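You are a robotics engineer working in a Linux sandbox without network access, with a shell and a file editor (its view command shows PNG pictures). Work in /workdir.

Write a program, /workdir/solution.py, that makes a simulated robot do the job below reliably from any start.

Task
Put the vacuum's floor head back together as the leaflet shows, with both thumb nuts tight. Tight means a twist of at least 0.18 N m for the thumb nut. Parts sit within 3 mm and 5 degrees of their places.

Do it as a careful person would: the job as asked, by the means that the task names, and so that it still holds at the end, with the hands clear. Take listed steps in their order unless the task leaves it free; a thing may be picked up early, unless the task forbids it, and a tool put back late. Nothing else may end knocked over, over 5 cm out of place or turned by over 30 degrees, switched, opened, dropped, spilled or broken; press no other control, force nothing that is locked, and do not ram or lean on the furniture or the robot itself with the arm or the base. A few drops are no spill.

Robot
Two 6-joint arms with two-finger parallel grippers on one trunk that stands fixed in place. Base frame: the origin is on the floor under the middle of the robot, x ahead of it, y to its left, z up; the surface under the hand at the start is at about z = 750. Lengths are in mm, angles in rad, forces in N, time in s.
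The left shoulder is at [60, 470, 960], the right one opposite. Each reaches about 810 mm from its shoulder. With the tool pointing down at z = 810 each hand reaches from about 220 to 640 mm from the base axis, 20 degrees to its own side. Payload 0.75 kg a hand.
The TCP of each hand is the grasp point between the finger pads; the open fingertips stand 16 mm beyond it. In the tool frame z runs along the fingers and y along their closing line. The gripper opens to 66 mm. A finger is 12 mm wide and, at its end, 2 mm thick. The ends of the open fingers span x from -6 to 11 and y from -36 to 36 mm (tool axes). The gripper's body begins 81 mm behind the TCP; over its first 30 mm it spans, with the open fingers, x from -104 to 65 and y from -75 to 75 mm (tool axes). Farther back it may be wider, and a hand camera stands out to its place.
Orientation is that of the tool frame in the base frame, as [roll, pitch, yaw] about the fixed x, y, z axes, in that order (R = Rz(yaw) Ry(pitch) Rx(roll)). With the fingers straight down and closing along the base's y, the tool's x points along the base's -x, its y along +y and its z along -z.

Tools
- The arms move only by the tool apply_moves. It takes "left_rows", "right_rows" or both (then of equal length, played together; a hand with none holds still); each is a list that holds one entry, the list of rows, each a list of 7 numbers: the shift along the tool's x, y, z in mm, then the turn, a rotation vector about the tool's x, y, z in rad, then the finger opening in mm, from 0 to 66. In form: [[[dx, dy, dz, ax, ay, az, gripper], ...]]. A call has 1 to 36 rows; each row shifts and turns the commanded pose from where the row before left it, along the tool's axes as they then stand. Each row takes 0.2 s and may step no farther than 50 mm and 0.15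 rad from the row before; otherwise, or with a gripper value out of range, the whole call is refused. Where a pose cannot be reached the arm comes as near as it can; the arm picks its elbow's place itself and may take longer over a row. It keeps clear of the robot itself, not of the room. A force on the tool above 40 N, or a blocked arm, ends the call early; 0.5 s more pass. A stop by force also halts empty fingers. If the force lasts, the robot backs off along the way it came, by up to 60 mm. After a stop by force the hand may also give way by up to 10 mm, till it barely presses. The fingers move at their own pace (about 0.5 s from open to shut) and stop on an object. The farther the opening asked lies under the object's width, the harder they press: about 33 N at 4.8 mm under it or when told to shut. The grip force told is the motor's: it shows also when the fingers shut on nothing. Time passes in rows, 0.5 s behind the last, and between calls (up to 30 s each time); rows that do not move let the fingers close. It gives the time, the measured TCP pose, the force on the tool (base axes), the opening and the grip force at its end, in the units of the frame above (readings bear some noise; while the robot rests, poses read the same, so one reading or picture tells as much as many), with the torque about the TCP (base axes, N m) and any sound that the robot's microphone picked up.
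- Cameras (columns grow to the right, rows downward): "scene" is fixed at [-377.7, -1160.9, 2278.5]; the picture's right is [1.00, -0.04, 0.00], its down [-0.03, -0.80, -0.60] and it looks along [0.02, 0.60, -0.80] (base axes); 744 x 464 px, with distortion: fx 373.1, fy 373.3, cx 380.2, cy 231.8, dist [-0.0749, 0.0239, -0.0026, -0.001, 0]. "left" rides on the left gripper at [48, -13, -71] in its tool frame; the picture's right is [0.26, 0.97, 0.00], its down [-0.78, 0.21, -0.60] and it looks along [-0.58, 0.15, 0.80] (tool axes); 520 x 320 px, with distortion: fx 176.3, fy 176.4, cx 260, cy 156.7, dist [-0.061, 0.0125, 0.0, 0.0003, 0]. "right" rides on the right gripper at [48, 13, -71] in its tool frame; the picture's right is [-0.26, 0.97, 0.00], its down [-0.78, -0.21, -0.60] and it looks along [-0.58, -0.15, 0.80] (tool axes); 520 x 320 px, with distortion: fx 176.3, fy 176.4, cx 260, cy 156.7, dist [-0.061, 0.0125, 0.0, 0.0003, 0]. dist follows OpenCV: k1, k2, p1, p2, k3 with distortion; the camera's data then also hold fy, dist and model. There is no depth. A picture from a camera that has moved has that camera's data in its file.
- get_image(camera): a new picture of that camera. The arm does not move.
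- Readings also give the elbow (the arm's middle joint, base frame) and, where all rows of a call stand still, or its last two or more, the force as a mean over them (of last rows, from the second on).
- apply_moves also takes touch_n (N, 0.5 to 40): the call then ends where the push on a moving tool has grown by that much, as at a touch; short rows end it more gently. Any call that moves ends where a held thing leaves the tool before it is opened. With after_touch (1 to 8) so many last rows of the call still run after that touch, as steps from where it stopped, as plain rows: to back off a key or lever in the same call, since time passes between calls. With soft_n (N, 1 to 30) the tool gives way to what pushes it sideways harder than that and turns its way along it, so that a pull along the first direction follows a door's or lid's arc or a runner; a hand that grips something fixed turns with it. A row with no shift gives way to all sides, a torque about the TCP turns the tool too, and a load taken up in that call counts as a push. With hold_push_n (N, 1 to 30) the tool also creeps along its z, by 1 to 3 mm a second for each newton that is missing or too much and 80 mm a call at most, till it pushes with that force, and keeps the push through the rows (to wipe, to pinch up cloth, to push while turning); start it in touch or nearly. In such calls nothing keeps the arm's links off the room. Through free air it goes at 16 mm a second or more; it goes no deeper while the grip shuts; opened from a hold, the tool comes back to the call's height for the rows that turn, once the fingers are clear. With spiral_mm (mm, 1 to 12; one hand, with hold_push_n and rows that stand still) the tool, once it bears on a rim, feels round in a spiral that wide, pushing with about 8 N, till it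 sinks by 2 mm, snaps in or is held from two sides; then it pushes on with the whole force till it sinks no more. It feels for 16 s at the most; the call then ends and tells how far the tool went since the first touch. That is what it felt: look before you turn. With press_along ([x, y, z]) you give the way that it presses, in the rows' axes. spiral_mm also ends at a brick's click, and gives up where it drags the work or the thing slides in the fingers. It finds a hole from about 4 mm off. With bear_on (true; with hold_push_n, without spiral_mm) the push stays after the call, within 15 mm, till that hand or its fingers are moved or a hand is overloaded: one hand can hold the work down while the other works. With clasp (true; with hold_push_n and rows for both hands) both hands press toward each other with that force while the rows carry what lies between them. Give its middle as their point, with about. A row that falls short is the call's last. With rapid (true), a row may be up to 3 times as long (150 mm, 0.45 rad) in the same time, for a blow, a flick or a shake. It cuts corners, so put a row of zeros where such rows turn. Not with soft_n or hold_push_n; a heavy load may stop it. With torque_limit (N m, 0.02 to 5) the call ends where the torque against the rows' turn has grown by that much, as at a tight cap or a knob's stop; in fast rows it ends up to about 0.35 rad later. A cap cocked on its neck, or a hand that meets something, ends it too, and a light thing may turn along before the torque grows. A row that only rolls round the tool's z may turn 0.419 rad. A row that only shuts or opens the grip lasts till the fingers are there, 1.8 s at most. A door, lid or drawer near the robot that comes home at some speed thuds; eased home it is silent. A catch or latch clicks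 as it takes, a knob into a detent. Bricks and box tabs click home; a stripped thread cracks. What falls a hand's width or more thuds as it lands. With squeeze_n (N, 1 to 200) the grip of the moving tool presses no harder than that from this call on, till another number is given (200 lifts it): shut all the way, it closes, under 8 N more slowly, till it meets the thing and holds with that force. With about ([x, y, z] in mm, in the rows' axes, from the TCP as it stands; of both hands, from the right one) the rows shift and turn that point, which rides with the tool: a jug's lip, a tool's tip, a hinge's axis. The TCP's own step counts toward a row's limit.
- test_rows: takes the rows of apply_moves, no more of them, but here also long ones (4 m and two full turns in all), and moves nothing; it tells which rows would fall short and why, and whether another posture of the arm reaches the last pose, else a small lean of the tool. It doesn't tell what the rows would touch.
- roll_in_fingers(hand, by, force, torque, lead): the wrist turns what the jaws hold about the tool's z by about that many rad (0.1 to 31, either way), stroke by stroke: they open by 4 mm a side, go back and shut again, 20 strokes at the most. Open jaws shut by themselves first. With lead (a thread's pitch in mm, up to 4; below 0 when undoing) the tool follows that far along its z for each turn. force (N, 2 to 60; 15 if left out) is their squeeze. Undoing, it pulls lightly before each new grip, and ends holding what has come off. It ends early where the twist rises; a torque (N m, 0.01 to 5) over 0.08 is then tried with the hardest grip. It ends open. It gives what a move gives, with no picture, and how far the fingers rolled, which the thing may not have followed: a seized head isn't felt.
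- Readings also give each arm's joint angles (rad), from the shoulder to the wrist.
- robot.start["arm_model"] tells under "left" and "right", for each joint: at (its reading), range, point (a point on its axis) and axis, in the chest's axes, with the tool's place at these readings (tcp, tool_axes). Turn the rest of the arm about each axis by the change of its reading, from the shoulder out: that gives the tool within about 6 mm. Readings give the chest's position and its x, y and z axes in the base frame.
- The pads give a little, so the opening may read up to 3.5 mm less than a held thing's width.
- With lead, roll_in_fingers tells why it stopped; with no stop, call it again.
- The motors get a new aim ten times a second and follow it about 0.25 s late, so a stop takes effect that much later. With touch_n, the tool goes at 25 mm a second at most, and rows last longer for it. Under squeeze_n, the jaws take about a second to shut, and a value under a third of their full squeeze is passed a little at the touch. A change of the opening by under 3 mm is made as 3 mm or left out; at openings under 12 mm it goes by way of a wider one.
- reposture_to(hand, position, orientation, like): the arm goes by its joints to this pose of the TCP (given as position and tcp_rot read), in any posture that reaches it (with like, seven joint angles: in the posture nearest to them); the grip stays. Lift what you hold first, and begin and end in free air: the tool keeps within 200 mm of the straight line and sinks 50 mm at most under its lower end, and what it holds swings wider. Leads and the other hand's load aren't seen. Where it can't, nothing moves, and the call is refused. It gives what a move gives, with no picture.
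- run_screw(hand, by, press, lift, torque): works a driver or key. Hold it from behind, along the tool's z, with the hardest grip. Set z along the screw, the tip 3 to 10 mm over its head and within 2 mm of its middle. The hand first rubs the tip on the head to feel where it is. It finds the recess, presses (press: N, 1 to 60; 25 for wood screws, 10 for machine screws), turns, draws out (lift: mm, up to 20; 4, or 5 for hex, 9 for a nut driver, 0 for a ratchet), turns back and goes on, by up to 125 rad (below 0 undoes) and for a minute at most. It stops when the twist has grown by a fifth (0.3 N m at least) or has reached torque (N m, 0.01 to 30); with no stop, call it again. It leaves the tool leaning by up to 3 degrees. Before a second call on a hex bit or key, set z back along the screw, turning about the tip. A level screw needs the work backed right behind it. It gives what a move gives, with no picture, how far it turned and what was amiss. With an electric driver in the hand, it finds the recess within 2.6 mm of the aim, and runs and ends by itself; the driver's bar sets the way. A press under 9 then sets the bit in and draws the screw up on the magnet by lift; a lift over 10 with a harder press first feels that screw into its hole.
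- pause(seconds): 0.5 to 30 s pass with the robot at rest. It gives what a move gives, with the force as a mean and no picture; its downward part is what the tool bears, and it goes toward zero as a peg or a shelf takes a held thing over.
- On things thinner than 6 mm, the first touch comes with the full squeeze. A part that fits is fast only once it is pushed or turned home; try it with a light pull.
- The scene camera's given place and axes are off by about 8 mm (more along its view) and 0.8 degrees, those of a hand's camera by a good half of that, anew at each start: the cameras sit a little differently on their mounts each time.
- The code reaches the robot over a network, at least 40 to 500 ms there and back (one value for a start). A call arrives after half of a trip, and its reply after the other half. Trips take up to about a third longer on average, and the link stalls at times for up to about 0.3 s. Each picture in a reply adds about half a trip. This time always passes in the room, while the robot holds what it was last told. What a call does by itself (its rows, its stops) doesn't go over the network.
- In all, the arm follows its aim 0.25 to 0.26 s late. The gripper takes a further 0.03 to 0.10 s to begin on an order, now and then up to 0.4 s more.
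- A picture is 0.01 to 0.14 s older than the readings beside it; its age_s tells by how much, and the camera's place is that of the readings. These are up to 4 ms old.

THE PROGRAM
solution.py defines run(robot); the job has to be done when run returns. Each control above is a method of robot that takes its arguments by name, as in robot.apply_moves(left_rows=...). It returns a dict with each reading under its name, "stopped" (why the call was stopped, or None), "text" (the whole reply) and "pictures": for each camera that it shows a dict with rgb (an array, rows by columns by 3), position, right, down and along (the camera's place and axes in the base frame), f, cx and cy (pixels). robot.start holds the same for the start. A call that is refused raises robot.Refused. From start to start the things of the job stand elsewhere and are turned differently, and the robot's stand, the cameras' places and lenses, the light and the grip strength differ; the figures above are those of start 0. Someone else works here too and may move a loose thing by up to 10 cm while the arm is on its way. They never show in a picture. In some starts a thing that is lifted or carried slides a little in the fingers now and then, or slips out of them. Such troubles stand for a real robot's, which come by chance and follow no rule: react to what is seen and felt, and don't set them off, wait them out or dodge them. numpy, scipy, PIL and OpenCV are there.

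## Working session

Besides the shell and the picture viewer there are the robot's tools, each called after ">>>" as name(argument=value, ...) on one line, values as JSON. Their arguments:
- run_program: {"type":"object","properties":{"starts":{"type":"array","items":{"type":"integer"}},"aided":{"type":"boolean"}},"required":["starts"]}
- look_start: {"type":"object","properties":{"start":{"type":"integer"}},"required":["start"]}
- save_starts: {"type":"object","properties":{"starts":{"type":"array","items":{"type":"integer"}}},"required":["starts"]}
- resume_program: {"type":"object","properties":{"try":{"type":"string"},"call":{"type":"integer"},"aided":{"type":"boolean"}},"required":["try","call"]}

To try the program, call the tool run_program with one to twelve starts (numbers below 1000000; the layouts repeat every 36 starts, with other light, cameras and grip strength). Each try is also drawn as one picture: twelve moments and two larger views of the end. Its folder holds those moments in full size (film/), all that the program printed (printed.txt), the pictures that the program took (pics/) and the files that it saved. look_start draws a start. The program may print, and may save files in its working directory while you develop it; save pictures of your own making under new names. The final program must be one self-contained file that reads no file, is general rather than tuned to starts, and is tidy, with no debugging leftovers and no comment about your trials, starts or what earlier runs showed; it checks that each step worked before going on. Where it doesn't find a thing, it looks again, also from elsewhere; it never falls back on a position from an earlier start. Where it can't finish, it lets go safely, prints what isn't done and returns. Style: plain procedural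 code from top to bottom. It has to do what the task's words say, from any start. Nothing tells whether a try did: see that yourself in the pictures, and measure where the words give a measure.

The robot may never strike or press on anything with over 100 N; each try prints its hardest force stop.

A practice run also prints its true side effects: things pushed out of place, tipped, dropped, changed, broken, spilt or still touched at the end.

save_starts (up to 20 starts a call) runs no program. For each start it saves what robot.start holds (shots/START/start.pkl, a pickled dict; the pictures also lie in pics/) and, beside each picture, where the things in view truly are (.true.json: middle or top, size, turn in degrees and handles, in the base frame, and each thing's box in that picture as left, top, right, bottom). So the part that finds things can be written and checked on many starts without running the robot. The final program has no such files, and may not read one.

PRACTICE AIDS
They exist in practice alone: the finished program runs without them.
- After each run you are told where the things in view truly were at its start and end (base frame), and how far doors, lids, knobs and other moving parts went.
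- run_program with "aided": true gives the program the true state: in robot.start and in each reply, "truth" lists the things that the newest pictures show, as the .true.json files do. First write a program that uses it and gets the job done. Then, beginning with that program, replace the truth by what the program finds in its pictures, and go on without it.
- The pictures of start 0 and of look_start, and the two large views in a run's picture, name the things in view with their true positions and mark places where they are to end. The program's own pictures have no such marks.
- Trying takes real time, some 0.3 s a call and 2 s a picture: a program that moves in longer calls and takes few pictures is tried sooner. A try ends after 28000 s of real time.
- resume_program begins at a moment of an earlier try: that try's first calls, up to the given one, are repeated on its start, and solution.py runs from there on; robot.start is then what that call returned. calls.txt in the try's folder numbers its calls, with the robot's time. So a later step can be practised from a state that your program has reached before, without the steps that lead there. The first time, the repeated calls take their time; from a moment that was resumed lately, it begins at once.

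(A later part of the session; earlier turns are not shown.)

View /workdir/pics/a.png

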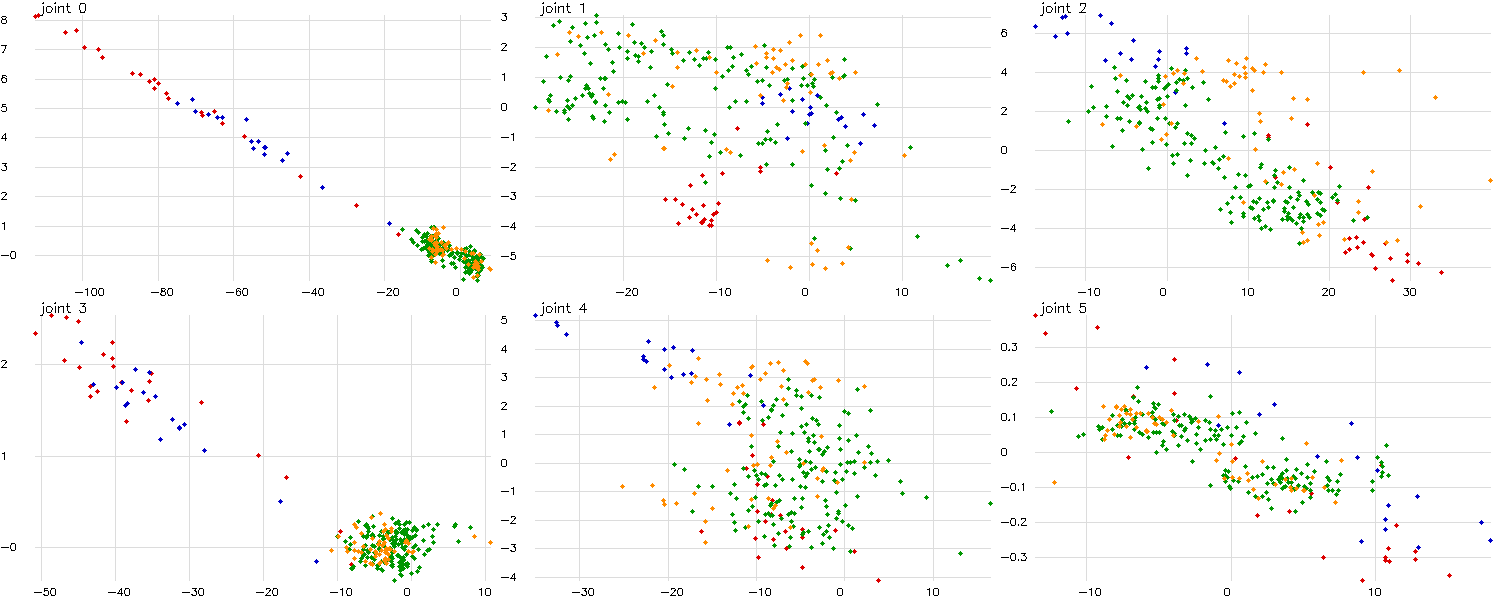

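```bash
cd /workdir && wc -l src/*.py *.py && cat src/a_geom.py src/b_move.py
```

```text
   154 src/a_geom.py
   123 src/b_move.py
   253 src/c_cam.py
   169 src/d_model.py
    54 src/e_find.py
    37 src/hook.py
    72 base.py
    38 dev.py
    51 dims.py
    28 dv.py
    60 f1.py
    64 grid0.py
    17 lay.py
    86 mdl0.py
    11 mont.py
    17 plot.py
   753 sol.py
   840 solution.py
     5 sv.py
     9 t2.py
    12 t3.py
    19 t4.py
     7 t5.py
    19 t6.py
    25 t7.py
     9 t8.py
    12 tab.py
    20 x1.py
    14 x2.py
    51 x3.py
    37 x4.py
    26 x5.py
    24 xl.py
  3116 total
"""Puts the vacuum's floor head together: bearing blocks, brush roller, wheels, sole plate, thumb nuts.

All places are in the board's frame: its origin is the middle of the mat, x points away from the
robot, z up. The hand cameras find themselves from the mat's printed grid, which also calibrates
the arms. Parts are found by colour and measured by fitting their edges. Lengths are in mm.
"""
from types import SimpleNamespace

import cv2
import numpy as np
from scipy.optimize import least_squares
from scipy.spatial import cKDTree
from scipy.spatial.transform import Rotation

S = SimpleNamespace()  # what the program knows as it runs
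HANDS = ("left", "right")
SIDE = {"left": 1, "right": -1}
OTHER = {"left": "right", "right": "left"}
X, Y, Z = np.eye(3)


class Trouble(Exception):
    """A step cannot be finished."""


# ---------------------------------------------------------------- poses (4 x 4 matrices)

def turn(vector):
    return cv2.Rodrigues(np.array(vector, float))[0]


def turn_of(R):
    return Rotation.from_matrix(R[:3, :3]).as_rotvec()


def pose(place=(0, 0, 0), R=np.eye(3)):
    T = np.eye(4)
    T[:3, :3], T[:3, 3] = R[:3, :3], place
    return T


def flat(x, y, z=0, yaw=0):
    return pose((x, y, z), turn(yaw * Z))


def inv(T):
    return pose(-T[:3, :3].T @ T[:3, 3], T[:3, :3].T)


def carry(T, points):
    return np.asarray(points, float) @ T[:3, :3].T + T[:3, 3]


def nudge(T, step):
    """T shifted by step[:3] and turned about its own origin by step[3:], in the outer axes."""
    return pose(T[:3, 3] + step[:3], turn(step[3:]) @ T[:3, :3])


def gap(A, B):
    """The step that nudges A onto B."""
    return np.r_[B[:3, 3] - A[:3, 3], turn_of(B[:3, :3] @ A[:3, :3].T)]


def shifted(T, by):
    return pose(T[:3, 3] + by, T)


def norm(v):
    return np.linalg.norm(v, axis=-1)


def unit(v):
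    return v / np.maximum(norm(v), 1e-9)[..., None]


def wrap(angle, period=2 * np.pi):
    return (angle + period / 2) % period - period / 2


def heading(v):
    return np.arctan2(v[1], v[0])


# ---------------------------------------------------------------- the arms

SHOULDER = {hand: np.array([60., 470 * SIDE[hand], 960]) for hand in HANDS}
UPPER_ARM, FOREARM, WRIST = np.array([59.55, 0, 300]), 300., 199.75
TIP = pose((3.5, 0, 16))  # the middle between the fingertips, in the tool's frame
DOWN = np.diag([-1., 1, -1])
LOWEST = np.array([-2.6, -1.6, .36, -1.9, .25, -3.0])
HIGHEST = np.array([2.6, 1.17, 2.9, 1.9, 2.15, 3.0])
FRICTION = np.array([4.5, 11, 6, 3, 4, 4]) / 1000  # by how much a moving joint trails its command


def forward(hand, q):
    """The TCP's pose in the base frame at the joint angles q."""
    waist = turn(q[0] * Z)
    forearm = waist @ turn((q[1] + q[2] - np.pi / 2) * Y)
    wrist = SHOULDER[hand] + waist @ turn(q[1] * Y) @ UPPER_ARM + FOREARM * forearm[:, 0]
    R = forearm @ turn(q[3] * X) @ turn(q[4] * Y) @ turn(q[5] * X) @ turn(np.pi / 2 * Y)
    return pose(wrist + WRIST * R[:, 2], R)


def backward(hand, T):
    """The joint angles for a pose of the TCP in the base frame; a stretched arm beyond its reach."""
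    d = T[:3, 3] - WRIST * T[:3, 2] - SHOULDER[hand]
    upper, crank = norm(UPPER_ARM), np.arctan2(UPPER_ARM[0], UPPER_ARM[2])
    span = min(norm(d), upper + FOREARM - 1e-3)
    waist = heading(d)
    shoulder = (np.arctan2(norm(d[:2]), d[2]) - crank
                - np.arccos((upper ** 2 + span ** 2 - FOREARM ** 2) / (2 * upper * span)))
    elbow = np.pi + crank - np.arccos((upper ** 2 + FOREARM ** 2 - span ** 2) / (2 * upper * FOREARM))
    M = (turn(waist * Z) @ turn((shoulder + elbow - np.pi / 2) * Y)).T @ T[:3, :3] @ turn(-np.pi / 2 * Y)
    return np.array([waist, shoulder, elbow, np.arctan2(M[1, 0], -M[2, 0]),
                     np.arccos(np.clip(M[0, 0], -1, 1)), np.arctan2(M[0, 1], M[0, 2])])


# S.cal holds the board's x, y, z and yaw in the base frame, then for each hand the errors of its
# six joint readings and of its camera's mount. S.cov is the covariance of all these.
OFFSETS = {"left": slice(4, 10), "right": slice(16, 22)}
MOUNT = {"left": slice(10, 16), "right": slice(22, 28)}


def tip_at(hand, q=None, cal=None):
    """Where the fingertips truly are over the board when the joints read q."""
    q, cal = S.q[hand] if q is None else q, S.cal if cal is None else cal
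    return inv(flat(*cal[:4])) @ forward(hand, q + cal[OFFSETS[hand]]) @ TIP


def joints_for(hand, T):
    return backward(hand, flat(*S.cal[:4]) @ T @ inv(TIP)) - S.cal[OFFSETS[hand]]


def reaches(hand, *poses):
    angles = np.array([joints_for(hand, T) for T in poses])
    both = np.r_[angles, angles + S.cal[OFFSETS[hand]]]
    return bool(np.all(both > LOWEST) and np.all(both < HIGHEST))


def mount(hand, cal=None):
    """The camera's pose in the frame of the fingertips."""
    return nudge(S.mount[hand], (S.cal if cal is None else cal)[MOUNT[hand]])


def downward(place, yaw=0., lean=(0, 0, 0)):
    """A pose of the fingertips; at yaw 0 they close along y and the camera is on the robot's side."""
    return pose(place, turn(lean) @ turn(yaw * Z) @ DOWN)


def outward(hand, place):
    """The axis about which the tool leans so that its tips reach farther toward place."""
    return np.cross(unit((place - carry(inv(flat(*S.cal[:4])), SHOULDER[hand])) * [1, 1, 0]), Z)


# ---------------------------------------------------------------- moving

def read(reply):
    S.reply = reply
    for hand in HANDS:
        R = Rotation.from_euler("xyz", reply[hand + "_tcp_rot"]).as_matrix()
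        S.q[hand] = backward(hand, pose(reply[hand + "_position"], R))
        S.width[hand] = reply[hand + "_grip_width"]


def play(hand, aims, rest=2, **options):
    """Commands the joint angles in aims, a row each. True if the call ran to its end."""
    poses = [forward(hand, q) for q in [S.aim[hand], *aims]]
    steps = [inv(A) @ B for A, B in zip(poses, poses[1:])] + [np.eye(4)] * rest
    rows = [[*map(float, T[:3, 3]), *map(float, turn_of(T)), float(S.grip[hand])] for T in steps]
    for first in range(0, len(rows), 36):
        reply = S.robot.apply_moves(**{hand + "_rows": [rows[first:first + 36]]}, **options)
        read(reply)
        if reply["stopped"] or "out of reach" in reply["text"]:
            S.aim[hand] = S.q[hand].copy()
            return False
    S.aim[hand] = aims[-1] if len(aims) else S.aim[hand]
    return True


def line(hand, q0, q1, speed):
    """Joint angles, a row apart, that take the wrist along a straight line, easing in and out."""
    A, B = forward(hand, q0), forward(hand, q1)
    wrists = [T[:3, 3] - WRIST * T[:3, 2] for T in (A, B)]
    length = max(norm(B[:3, 3] - A[:3, 3]), norm(wrists[1] - wrists[0]))
    count = int(max(length / (speed * .2), np.abs(q1 - q0).sum() / .4, norm(gap(A, B)[3:]) / .08,
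                    abs(q1[5] - q0[5]) / .07)) + 1
    path = []
    for t in np.arange(1, count + 1) / count:
        t -= .4 * np.sin(2 * np.pi * t) / (2 * np.pi)
        axis = unit(A[:3, 2] + t * (B[:3, 2] - A[:3, 2]))
        across = unit(np.cross(axis, A[:3, 0] if abs(axis @ A[:3, 0]) < .9 else A[:3, 1]))
        R = np.c_[across, np.cross(axis, across), axis]
        q = backward(hand, pose(wrists[0] + t * (wrists[1] - wrists[0]) + WRIST * axis, R))
        path.append(np.r_[q[:5], q0[5] + t * (q1[5] - q0[5])])
    return path


def follow(hand, path, free=True, **options):
    """Takes the joints along path, leading each one by its friction in the way that it moves."""
    lead, at, aims = S.aim[hand] - S.q[hand], S.q[hand], []
    for q in path:
        moves = np.abs(q - at) > .0008
        lead, at = np.where(moves, FRICTION * np.sign(q - at), lead), np.where(moves, q, at)
        aims.append(at + lead)
    done = play(hand, aims, **options)
    if done and free:
        S.aim[hand] = S.q[hand] + lead
    return done


def glide(hand, *poses, speed=140, **options):
    """Moves the fingertips through the poses in straight lines."""
    if not reaches(hand, poses[-1]):
        raise Trouble(f"the {hand} arm cannot reach far enough")
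    path = [S.q[hand]]
    for T in poses:
        path += line(hand, path[-1], joints_for(hand, T), speed)
    return follow(hand, path[1:], **options)


def creep(hand, place, height_matters=.3):
    """One small shift of the command, chosen so that the joints' friction leaves the tips at place."""
    q, now, lead = S.q[hand], tip_at(hand), S.aim[hand] - S.q[hand]
    J = np.array([gap(now, tip_at(hand, q + 1e-4 * e)) / 1e-4 for e in np.eye(6)])
    wanted, best = place - now[:3, 3], place - now[:3, 3]
    for spacing in (1, .2):
        shifts = best + spacing * np.mgrid[-8:9, -8:9, -8:9].reshape(3, -1).T
        pull = lead + shifts @ np.linalg.inv(J)[:3]
        motion = (pull - np.clip(pull, -FRICTION, FRICTION)) @ J
        best = shifts[np.argmin((((motion[:, :3] - wanted) * [1, 1, height_matters]) ** 2).sum(1)
                                + (25 * norm(motion[:, 3:])) ** 2 + .004 * norm(shifts - wanted) ** 2)]
    start, shift = forward(hand, S.aim[hand]), turn(S.cal[3] * Z) @ best
    count = int(norm(shift) / 3) + 2
    done = play(hand, [backward(hand, shifted(start, shift * (i + 1) / count)) for i in range(count)], rest=1)
    moved = S.q[hand] - q
    S.aim[hand] = S.q[hand] + np.where(np.abs(moved) > .003, FRICTION * np.sign(moved),
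                                       np.clip(S.aim[hand] - S.q[hand], -FRICTION, FRICTION))
    return done


def jaws(hand, width, **options):
    S.grip[hand] = width
    play(hand, [], rest=4, **options)
    return S.width[hand]


def raised(hand, T, height):
    """T lifted to at least that height, drawn in toward the shoulder as far as the reach needs."""
    T = shifted(T, Z * max(0, height - T[2, 3]))
    for _ in range(30):
        if reaches(hand, T):
            break
        T = shifted(T, 4 * np.cross(outward(hand, T[:3, 3]), Z))
    return T


def travel(hand, T, height=85):
    """Takes the fingertips to T over everything that stands on the board."""
    if S.out != hand:
        park(OTHER[hand])
        S.out = hand
    now = tip_at(hand)
    stops = [raised(hand, P, height) for P in (now, T) if P[2, 3] < height - 5]
    if norm(gap(now, T)[:2]) < 25 and norm(gap(now, T)[3:]) < .3:
        stops = []
    if not glide(hand, *stops, T):
        raise Trouble(f"the {hand} arm was stopped on its way")


def park(hand):
    """Takes a hand out of the other's way, over its own end of the board."""
    now = tip_at(hand)
    T = inv(flat(*S.cal[:4])) @ downward((330, 400 * SIDE[hand], 960))
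    if norm(gap(now, T)[:3]) > 40:
        glide(hand, raised(hand, now, 110), T)
```

```bash
cd /workdir && cat src/c_cam.py src/e_find.py
```

```text
# ---------------------------------------------------------------- the hand cameras

def project(view, points, cam=None):
    """The pixels at which points are seen."""
    cam = view.cam if cam is None else cam
    p = (points - cam[:3, 3]) @ cam[:3, :3]
    x, y = p[..., 0] / np.maximum(p[..., 2], .01), p[..., 1] / np.maximum(p[..., 2], .01)
    k, r2 = view.dist, np.minimum(x * x + y * y, 5)
    radial = 1 + r2 * (k[0] + r2 * (k[1] + r2 * k[4]))
    x, y = np.clip(x, -20, 20), np.clip(y, -20, 20)
    u = x * radial + 2 * k[2] * x * y + k[3] * (r2 + 2 * np.minimum(x * x, 5))
    v = y * radial + 2 * k[3] * x * y + k[2] * (r2 + 2 * np.minimum(y * y, 5))
    return np.stack([view.K[0, 2] + view.K[0, 0] * u, view.K[1, 2] + view.K[1, 1] * v], -1)


def rays(view, pixels):
    """The directions of pixels in the camera's axes, with z = 1."""
    xy = cv2.undistortPointsIter(np.array(pixels, float).reshape(-1, 1, 2), view.K, view.dist,
                                 None, None, (3, 20, 1e-6)).reshape(-1, 2)
    return np.c_[xy, np.ones(len(xy))]


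def sample(image, pixels, outside=None):
    """The image's values at any array of pixels."""
    row = np.asarray(pixels, np.float32).reshape(-1, 2)
    padded = np.r_[row, np.zeros((256 - len(row) % 256, 2), np.float32)].reshape(-1, 256, 2)
    border = dict(borderMode=cv2.BORDER_REPLICATE) if outside is None else dict(borderValue=outside)
    values = cv2.remap(image, padded, None, cv2.INTER_LINEAR, **border)
    return values.reshape(-1, *image.shape[2:])[:len(row)].reshape(*np.shape(pixels)[:-1], *image.shape[2:])


def outline(view, bodies, cam=None):
    """A picture that is 1 where any of the convex bodies, each given by its corners, is seen."""
    cam = view.cam if cam is None else cam
    image = np.zeros(view.rgb.shape[:2], np.uint8)
    for corners in bodies:
        i, j = np.triu_indices(len(corners), 1)
        t = np.linspace(0, 1, 9 if len(corners) < 30 else 3)[:, None, None]
        points = (corners[i] + t * (corners[j] - corners[i])).reshape(-1, 3)
        points = points[(points - cam[:3, 3]) @ cam[:3, 2] > 3]
        if len(points):
            hull = cv2.convexHull(np.round(project(view, points, cam) * 8).astype(np.int32))
            cv2.fillConvexPoly(image, hull, 1, shift=3)
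    return image


# One finger about the middle of its tip, y outward: a wedge and the knuckle below the camera.
FINGER = [np.array([(-4.5, 0, 0), (5, 0, 0), (-4.5, 2, 0), (5, 2, 0), (-29, 7, -66), (-29, 28, -66),
                    (16, 26, -56), (15, 5, -52), (16, 9, -91), (-24, 9, -91), (16, 30, -91)], float),
          np.array([(16 + 8.5 * np.cos(a), y, -67 + 8.5 * np.sin(a))
                    for a in np.arange(10) * np.pi / 5 for y in (7, 27)])]
# Its three straight edges against the background, each with a direction that leaves the finger.
FINGER_EDGES = [((5.1, 2.1, 0), (11.2, 15.5, -31), X, 14), ((-4.5, 0, 0), (-25.35, 5.7, -56), -X, 14),
                ((2.7, 0, 0), (-2.1, 0, 0), Z, 4)]


def fingers(width):
    return [(corners + [0, width / 2, 0]) * [1, side, 1] for side in (1, -1) for corners in FINGER]


def find_mount(hand, views):
    """Measures how the camera sits on its mount from the open fingers in its pictures."""
    grey = cv2.GaussianBlur(np.mean([v.rgb.mean(2) for v in views], 0).astype(np.float32), (0, 0), .7)
    points, along, away = [], [], []
    for side in (1, -1):
        for a, b, out, count in FINGER_EDGES:
            a, b = [(np.array(p) + [0, S.width[hand] / 2, 0]) * [1, side, 1] for p in (a, b)]
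            points += [a + t * (b - a) for t in np.linspace(.08, 1, count)]
            along, away = along + [unit(b - a)] * count, away + [out] * count
    points, view = np.array(points), views[0]

    def seen(error, shift=0):
        return project(view, points + shift, nudge(S.mount[hand], error))

    error = np.zeros(6)
    normal = unit((seen(error, .2 * np.array(along)) - seen(error))[:, ::-1] * [1, -1])
    normal *= np.sign(((seen(error, .2 * np.array(away)) - seen(error)) * normal).sum(1))[:, None]
    shifts = np.mgrid[-15:16, -15:16, -15:16].reshape(3, -1).T
    pixels, shade = seen(error, -shifts[:, None]), np.log(grey + 15)
    contrast = sample(shade, pixels + 1.5 * normal) - sample(shade, pixels - 1.5 * normal)
    error[:3] = shifts[np.clip(contrast, -.5, .7).mean(1).argmax()]
    spread = np.array([4, 4, 4, .006, .006, .006])
    for reach in (3, 2, 1.5):
        steps = np.arange(-reach - 1, reach + 1.01, .125)
        profile = sample(grey, seen(error)[:, None] + steps[:, None] * normal[:, None])
        rise = profile[:, 16:] - profile[:, :-16]
        found = seen(error) + steps[8 + rise.argmax(1), None] * normal
        weight = np.clip(rise.max(1) / 15, 0, 1) / .4
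        fit = least_squares(lambda e: np.r_[((seen(e) - found) * normal).sum(1) * weight, e / spread],
                            error, x_scale=spread, loss="cauchy")
        error = fit.x
    part = MOUNT[hand]
    S.cal[part], S.cov[part], S.cov[:, part] = error, 0, 0
    S.cov[part, part] = np.linalg.inv(fit.jac.T @ fit.jac + np.diag(spread ** -2.) / 2)


def grid_marks(view):
    """Points on thin light lines: their rays, and the normals of the planes in which the lines lie."""
    rgb = cv2.GaussianBlur(view.rgb, (0, 0), 1.1)
    g = np.log(rgb.mean(2) + 20)
    gx, gy = cv2.Sobel(g, -1, 1, 0, ksize=1) / 2, cv2.Sobel(g, -1, 0, 1, ksize=1) / 2
    xx, yy = cv2.Sobel(g, -1, 2, 0, ksize=1), cv2.Sobel(g, -1, 0, 2, ksize=1)
    xy = cv2.Sobel(g, -1, 1, 1, ksize=3) / 4
    ridge = np.hypot((xx - yy) / 2, xy) - (xx + yy) / 2
    angle = np.arctan2(2 * xy, xx - yy) / 2 + np.pi / 2
    off = (gx * np.cos(angle) + gy * np.sin(angle)) / np.maximum(ridge, 1e-6)
    ok = (ridge > .003) & (np.abs(off) < .6) & (rgb[..., 2] > .75 * rgb[..., 0]) & (rgb.mean(2) > 18)
    ok &= view.free > 0
    across = np.c_[np.cos(angle[ok]), np.sin(angle[ok])]
    p = np.argwhere(ok)[:, ::-1] + off[ok][:, None] * across
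    one, two = sample(g, p + 4 * across), sample(g, p - 4 * across)
    height = sample(g, p) - (one + two) / 2
    ok = (np.abs(one - two) < .15) & (height > .01) & (height < .45)
    p, across = p[ok], across[ok]
    if len(p) < 30:
        return np.zeros((0, 3)), np.zeros((0, 3))
    distance, j = cKDTree(p).query(p, 24, distance_upper_bound=8)
    j = np.minimum(j, len(p) - 1)
    d = p[j] - p[:, None]
    mates = (np.isfinite(distance) & (np.abs((across[j] * across[:, None]).sum(2)) > .9)
             & (np.abs((d * across[:, None]).sum(2)) < 1 + .25 * np.minimum(distance, 8)))[..., None]
    count = mates.sum(1, keepdims=True)
    d = (d - (d * mates).sum(1, keepdims=True) / count) * mates
    spread, axes = np.linalg.eigh(np.einsum("nki,nkj->nij", d, d) / count)
    ok = (count.ravel() >= 10) & (spread[:, 0] < .12) & (spread[:, 1] > 10)
    if not ok.any():
        return np.zeros((0, 3)), np.zeros((0, 3))
    ray = rays(view, p[ok])
    return ray, unit(np.cross(ray, rays(view, p[ok] + axes[ok][:, :, 1])))


def fit_grid(view, cam, rough):
    """The camera's pose by the 50 mm grid near the guess cam, and its information matrix; or None."""
    ray, plane = grid_marks(view)
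    place, R = cam[:3, 3].copy(), cam[:3, :3]
    steep = unit(ray) @ R[2] < -.35
    ray, plane = ray[steep], plane[steep]
    if len(ray) < 60:
        return None
    for scale in (.12, .08, .05, .04, .03, .02, .02) if rough else (None,):
        normal = plane @ R.T
        axis = (np.abs(normal[:, 1]) < np.abs(normal[:, 0])).astype(int)
        miss = (normal * np.eye(3)[axis]).sum(1)
        if scale:
            J = np.cross(normal, np.eye(3)[axis])
            JW = J.T / (1 + (miss / scale) ** 2) ** 2
            R = turn(-np.linalg.solve(JW @ J + .3 * np.eye(3), JW @ miss)) @ R
    ray, axis = ray[np.abs(miss) < .06], axis[np.abs(miss) < .06]
    along, across = np.eye(3)[axis], np.eye(3)[1 - axis]
    if rough:
        d = ray @ R.T
        slope, heights = -(d * across).sum(1) / d[:, 2], place[2] + np.arange(-45, 45, .5)
        waves = np.exp(2j * np.pi * heights[:, None] * slope / 50) / (1 + slope ** 2) @ across[:, :2]
        best = np.abs(waves).sum(1).argmax()
        place = np.r_[place[:2] + wrap(-np.angle(waves[best]) * 25 / np.pi - place[:2], 50), heights[best]]
    floor = np.diag([.01] * 3 + [1000] * 3)
    for scale in (5, 3, 2, 1.5, 1, .7, .5, .5, .5):
        d = ray @ R.T
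        hit = place - d * place[2] / d[:, 2:]
        normal = np.cross(hit - across * wrap(hit, 50) - place, along)
        size = norm((normal @ R)[:, :2]) / view.K[0, 0]
        miss = (normal * d).sum(1) / size
        J = np.c_[np.cross(d, along), np.cross(d, normal)] / size[:, None]
        JW = J.T / (1 + (miss / scale) ** 2) ** 2
        step = -np.linalg.solve(JW @ J + floor, JW @ miss)
        place, R = place + step[:3], turn(step[3:]) @ R
    good = (np.abs(miss) < .8).sum()
    return (pose(place, R), JW @ J + floor / 100) if good >= max(60, .45 * len(miss)) else None


def camera_at(hand, q, cal):
    return tip_at(hand, q, cal) @ mount(hand, cal)


def camera_slopes(hand, q, cal):
    """How the camera's pose changes with each number of the calibration."""
    cam, J = camera_at(hand, q, cal), np.zeros((6, len(cal)))
    for i in np.r_[0:4, OFFSETS[hand], MOUNT[hand]]:
        J[:, i] = gap(cam, camera_at(hand, q, cal + 1e-4 * np.eye(len(cal))[i])) / 1e-4
    return J


def learn(view, cam, information):
    """Updates the calibration (a Kalman filter) with one measured pose of a camera."""
    noise = np.linalg.inv(information) + np.diag([.1 ** 2] * 3 + [.0004 ** 2] * 3)
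    cal = S.cal
    for _ in range(3):
        J = camera_slopes(view.hand, view.q, cal)
        gain = S.cov @ J.T @ np.linalg.inv(J @ S.cov @ J.T + noise)
        cal = S.cal + gain @ (gap(camera_at(view.hand, view.q, cal), cam) + J @ (cal - S.cal))
    S.cal, S.cov = cal, S.cov - gain @ J @ S.cov
    S.cov = (S.cov + S.cov.T) / 2


def loosen_board(by):
    """Lets the calibration expect that the board has moved by about so much."""
    S.cov[:4, :4] += np.diag([by, by, 0, by / 400]) ** 2


def camera_of(picture):
    u, _, v = np.linalg.svd(np.array([picture["right"], picture["down"], picture["along"]]).T)
    return pose(picture["position"], u @ v)


def photograph(hand):
    picture = S.robot.get_image(camera=hand)["pictures"][hand]
    K = np.array([[picture["f"], 0, picture["cx"]], [0, picture.get("fy", picture["f"]), picture["cy"]], [0, 0, 1]])
    q = backward(hand, camera_of(picture) @ inv(TIP @ S.mount[hand]))
    return SimpleNamespace(hand=hand, q=q, K=K, dist=np.array(picture.get("dist", [0] * 5), float),
                           rgb=picture["rgb"].astype(np.float32), width=S.width[hand])


def mask_fingers(view):
    covered = cv2.dilate(outline(view, fingers(view.width), mount(view.hand)), np.ones((5, 5), np.uint8))
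    view.free = np.pad(1 - covered[3:-3, 3:-3], 3).astype(np.float32)
    view.smooth = cv2.GaussianBlur(view.rgb, (0, 0), .6)


def look(hand):
    """Takes a picture and finds where over the board the camera was."""
    view = photograph(hand)
    mask_fingers(view)
    joints, moved = OFFSETS[hand], np.minimum(np.abs(view.q - S.looked[hand]), .5)
    S.cov[joints, joints] += np.diag(.0005 ** 2 + (.002 * moved) ** 2)
    S.looked[hand] = view.q
    loosen_board(.15)
    guess, J = camera_at(hand, view.q, S.cal), camera_slopes(hand, view.q, S.cal)
    doubt = np.sqrt(np.trace((J @ S.cov @ J.T)[:3, :3]))
    found = fit_grid(view, guess, rough=doubt > 3)
    if found is None and doubt <= 3:
        found = fit_grid(view, guess, rough=True)
    if found is not None:
        miss = gap(guess, found[0])
        if miss @ np.linalg.solve(J @ S.cov @ J.T + np.linalg.inv(found[1]), miss) > 40:
            loosen_board(norm(miss[:2]))
        learn(view, *found)
    view.located = found is not None
    view.cam = camera_at(hand, view.q, S.cal)
    view.tip = view.cam @ inv(mount(hand))
    return view


def vantage(hand, place, distance, yaw=0., pixel_row=-.5, tilt=0.):
    """The pose from which the camera sees place over the fingertips, as steeply as the arm can."""
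    eye = mount(hand) @ pose(distance * unit(np.array([0, pixel_row, 1])))
    for lean in np.radians(np.arange(0, 50, 4)):
        T = downward((0, 0, 0), yaw, (lean + tilt) * outward(hand, np.array(place, float)))
        T = shifted(T, place - (T @ eye)[:3, 3])
        if reaches(hand, T):
            return T
    return None


# ---------------------------------------------------------------- finding the board

def find_board(hand):
    """Finds the grid, and by the red housing which of its crossings is the board's middle."""
    views = []
    for x, y, yaw in ((420, 170, 0), (440, 130, .5), (440, 220, -.4), (480, 200, 1.2), (380, 120, -.8)):
        travel(hand, inv(flat(*S.cal[:4])) @ downward((x, y * SIDE[hand], 975), yaw * SIDE[hand], -.25 * Y))
        views.append(photograph(hand))
        if len(views) < 2:
            continue
        find_mount(hand, views)
        for view in views:
            mask_fingers(view)
            found = fit_grid(view, camera_at(hand, view.q, S.cal), rough=True)
            if found is None:
                continue
            view.cam = found[0]
            red = (view.rgb[..., 0] > 2 * view.rgb[..., 1:].max(2) + 10).astype(np.float32)
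            points = np.mgrid[-130:71:5, -165:166:5, 33:34].reshape(3, -1).T
            inside = (np.abs(points[:, 0] + 30) < 60) & (np.abs(points[:, 1]) < 125)
            cells = 50 * np.mgrid[-4:5, -4:5, 0:1].reshape(3, -1).T
            pixels = project(view, points + cells[:, None])
            scores = (sample(view.free, pixels, 0) * (2 * sample(red, pixels) - 1)) @ np.where(inside, 1, -1)
            scores += sample(view.free * red, pixels, 0) @ inside - sample(view.free * (1 - red), pixels, 0) @ ~inside
            second, best = np.sort(scores)[-2:]
            if best > 400 and best - second > 100:
                learn(view, shifted(found[0], -cells[scores.argmax()]), found[1])
                S.looked[hand] = view.q
                return
    raise Trouble("the board with the housing was not found")


def survey(hand):
    """Pictures of one hand's half of the board, from above."""
    side, views = SIDE[hand], []
    for x, y, yaw in ((170, 230, 0), (70, 230, 0), (-50, 230, 0), (-170, 230, 0),
                      (0, 420, -1.57), (0, 300, -1.57), (0, 170, -1.57), (0, 40, -1.57)):
        T = vantage(hand, (x, y * side, 0), 290, yaw * side)
        if T is not None:
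            travel(hand, T)
            views.append(look(hand))
    return views


def begin(robot):
    S.robot, S.out = robot, None
    S.q, S.width, S.grip = {}, {}, {hand: 66 for hand in HANDS}
    read(robot.start)
    S.aim, S.looked = dict(S.q), dict(S.q)
    S.mount = {hand: inv(forward(hand, S.q[hand]) @ TIP) @ camera_of(robot.start["pictures"][hand]) for hand in HANDS}
    S.cal = np.r_[520, 0, 759, np.zeros(25)]
    S.cov = np.diag(np.r_[150, 150, 2, .05, np.tile([.025] * 6 + [4] * 3 + [.006] * 3, 2)] ** 2)
```

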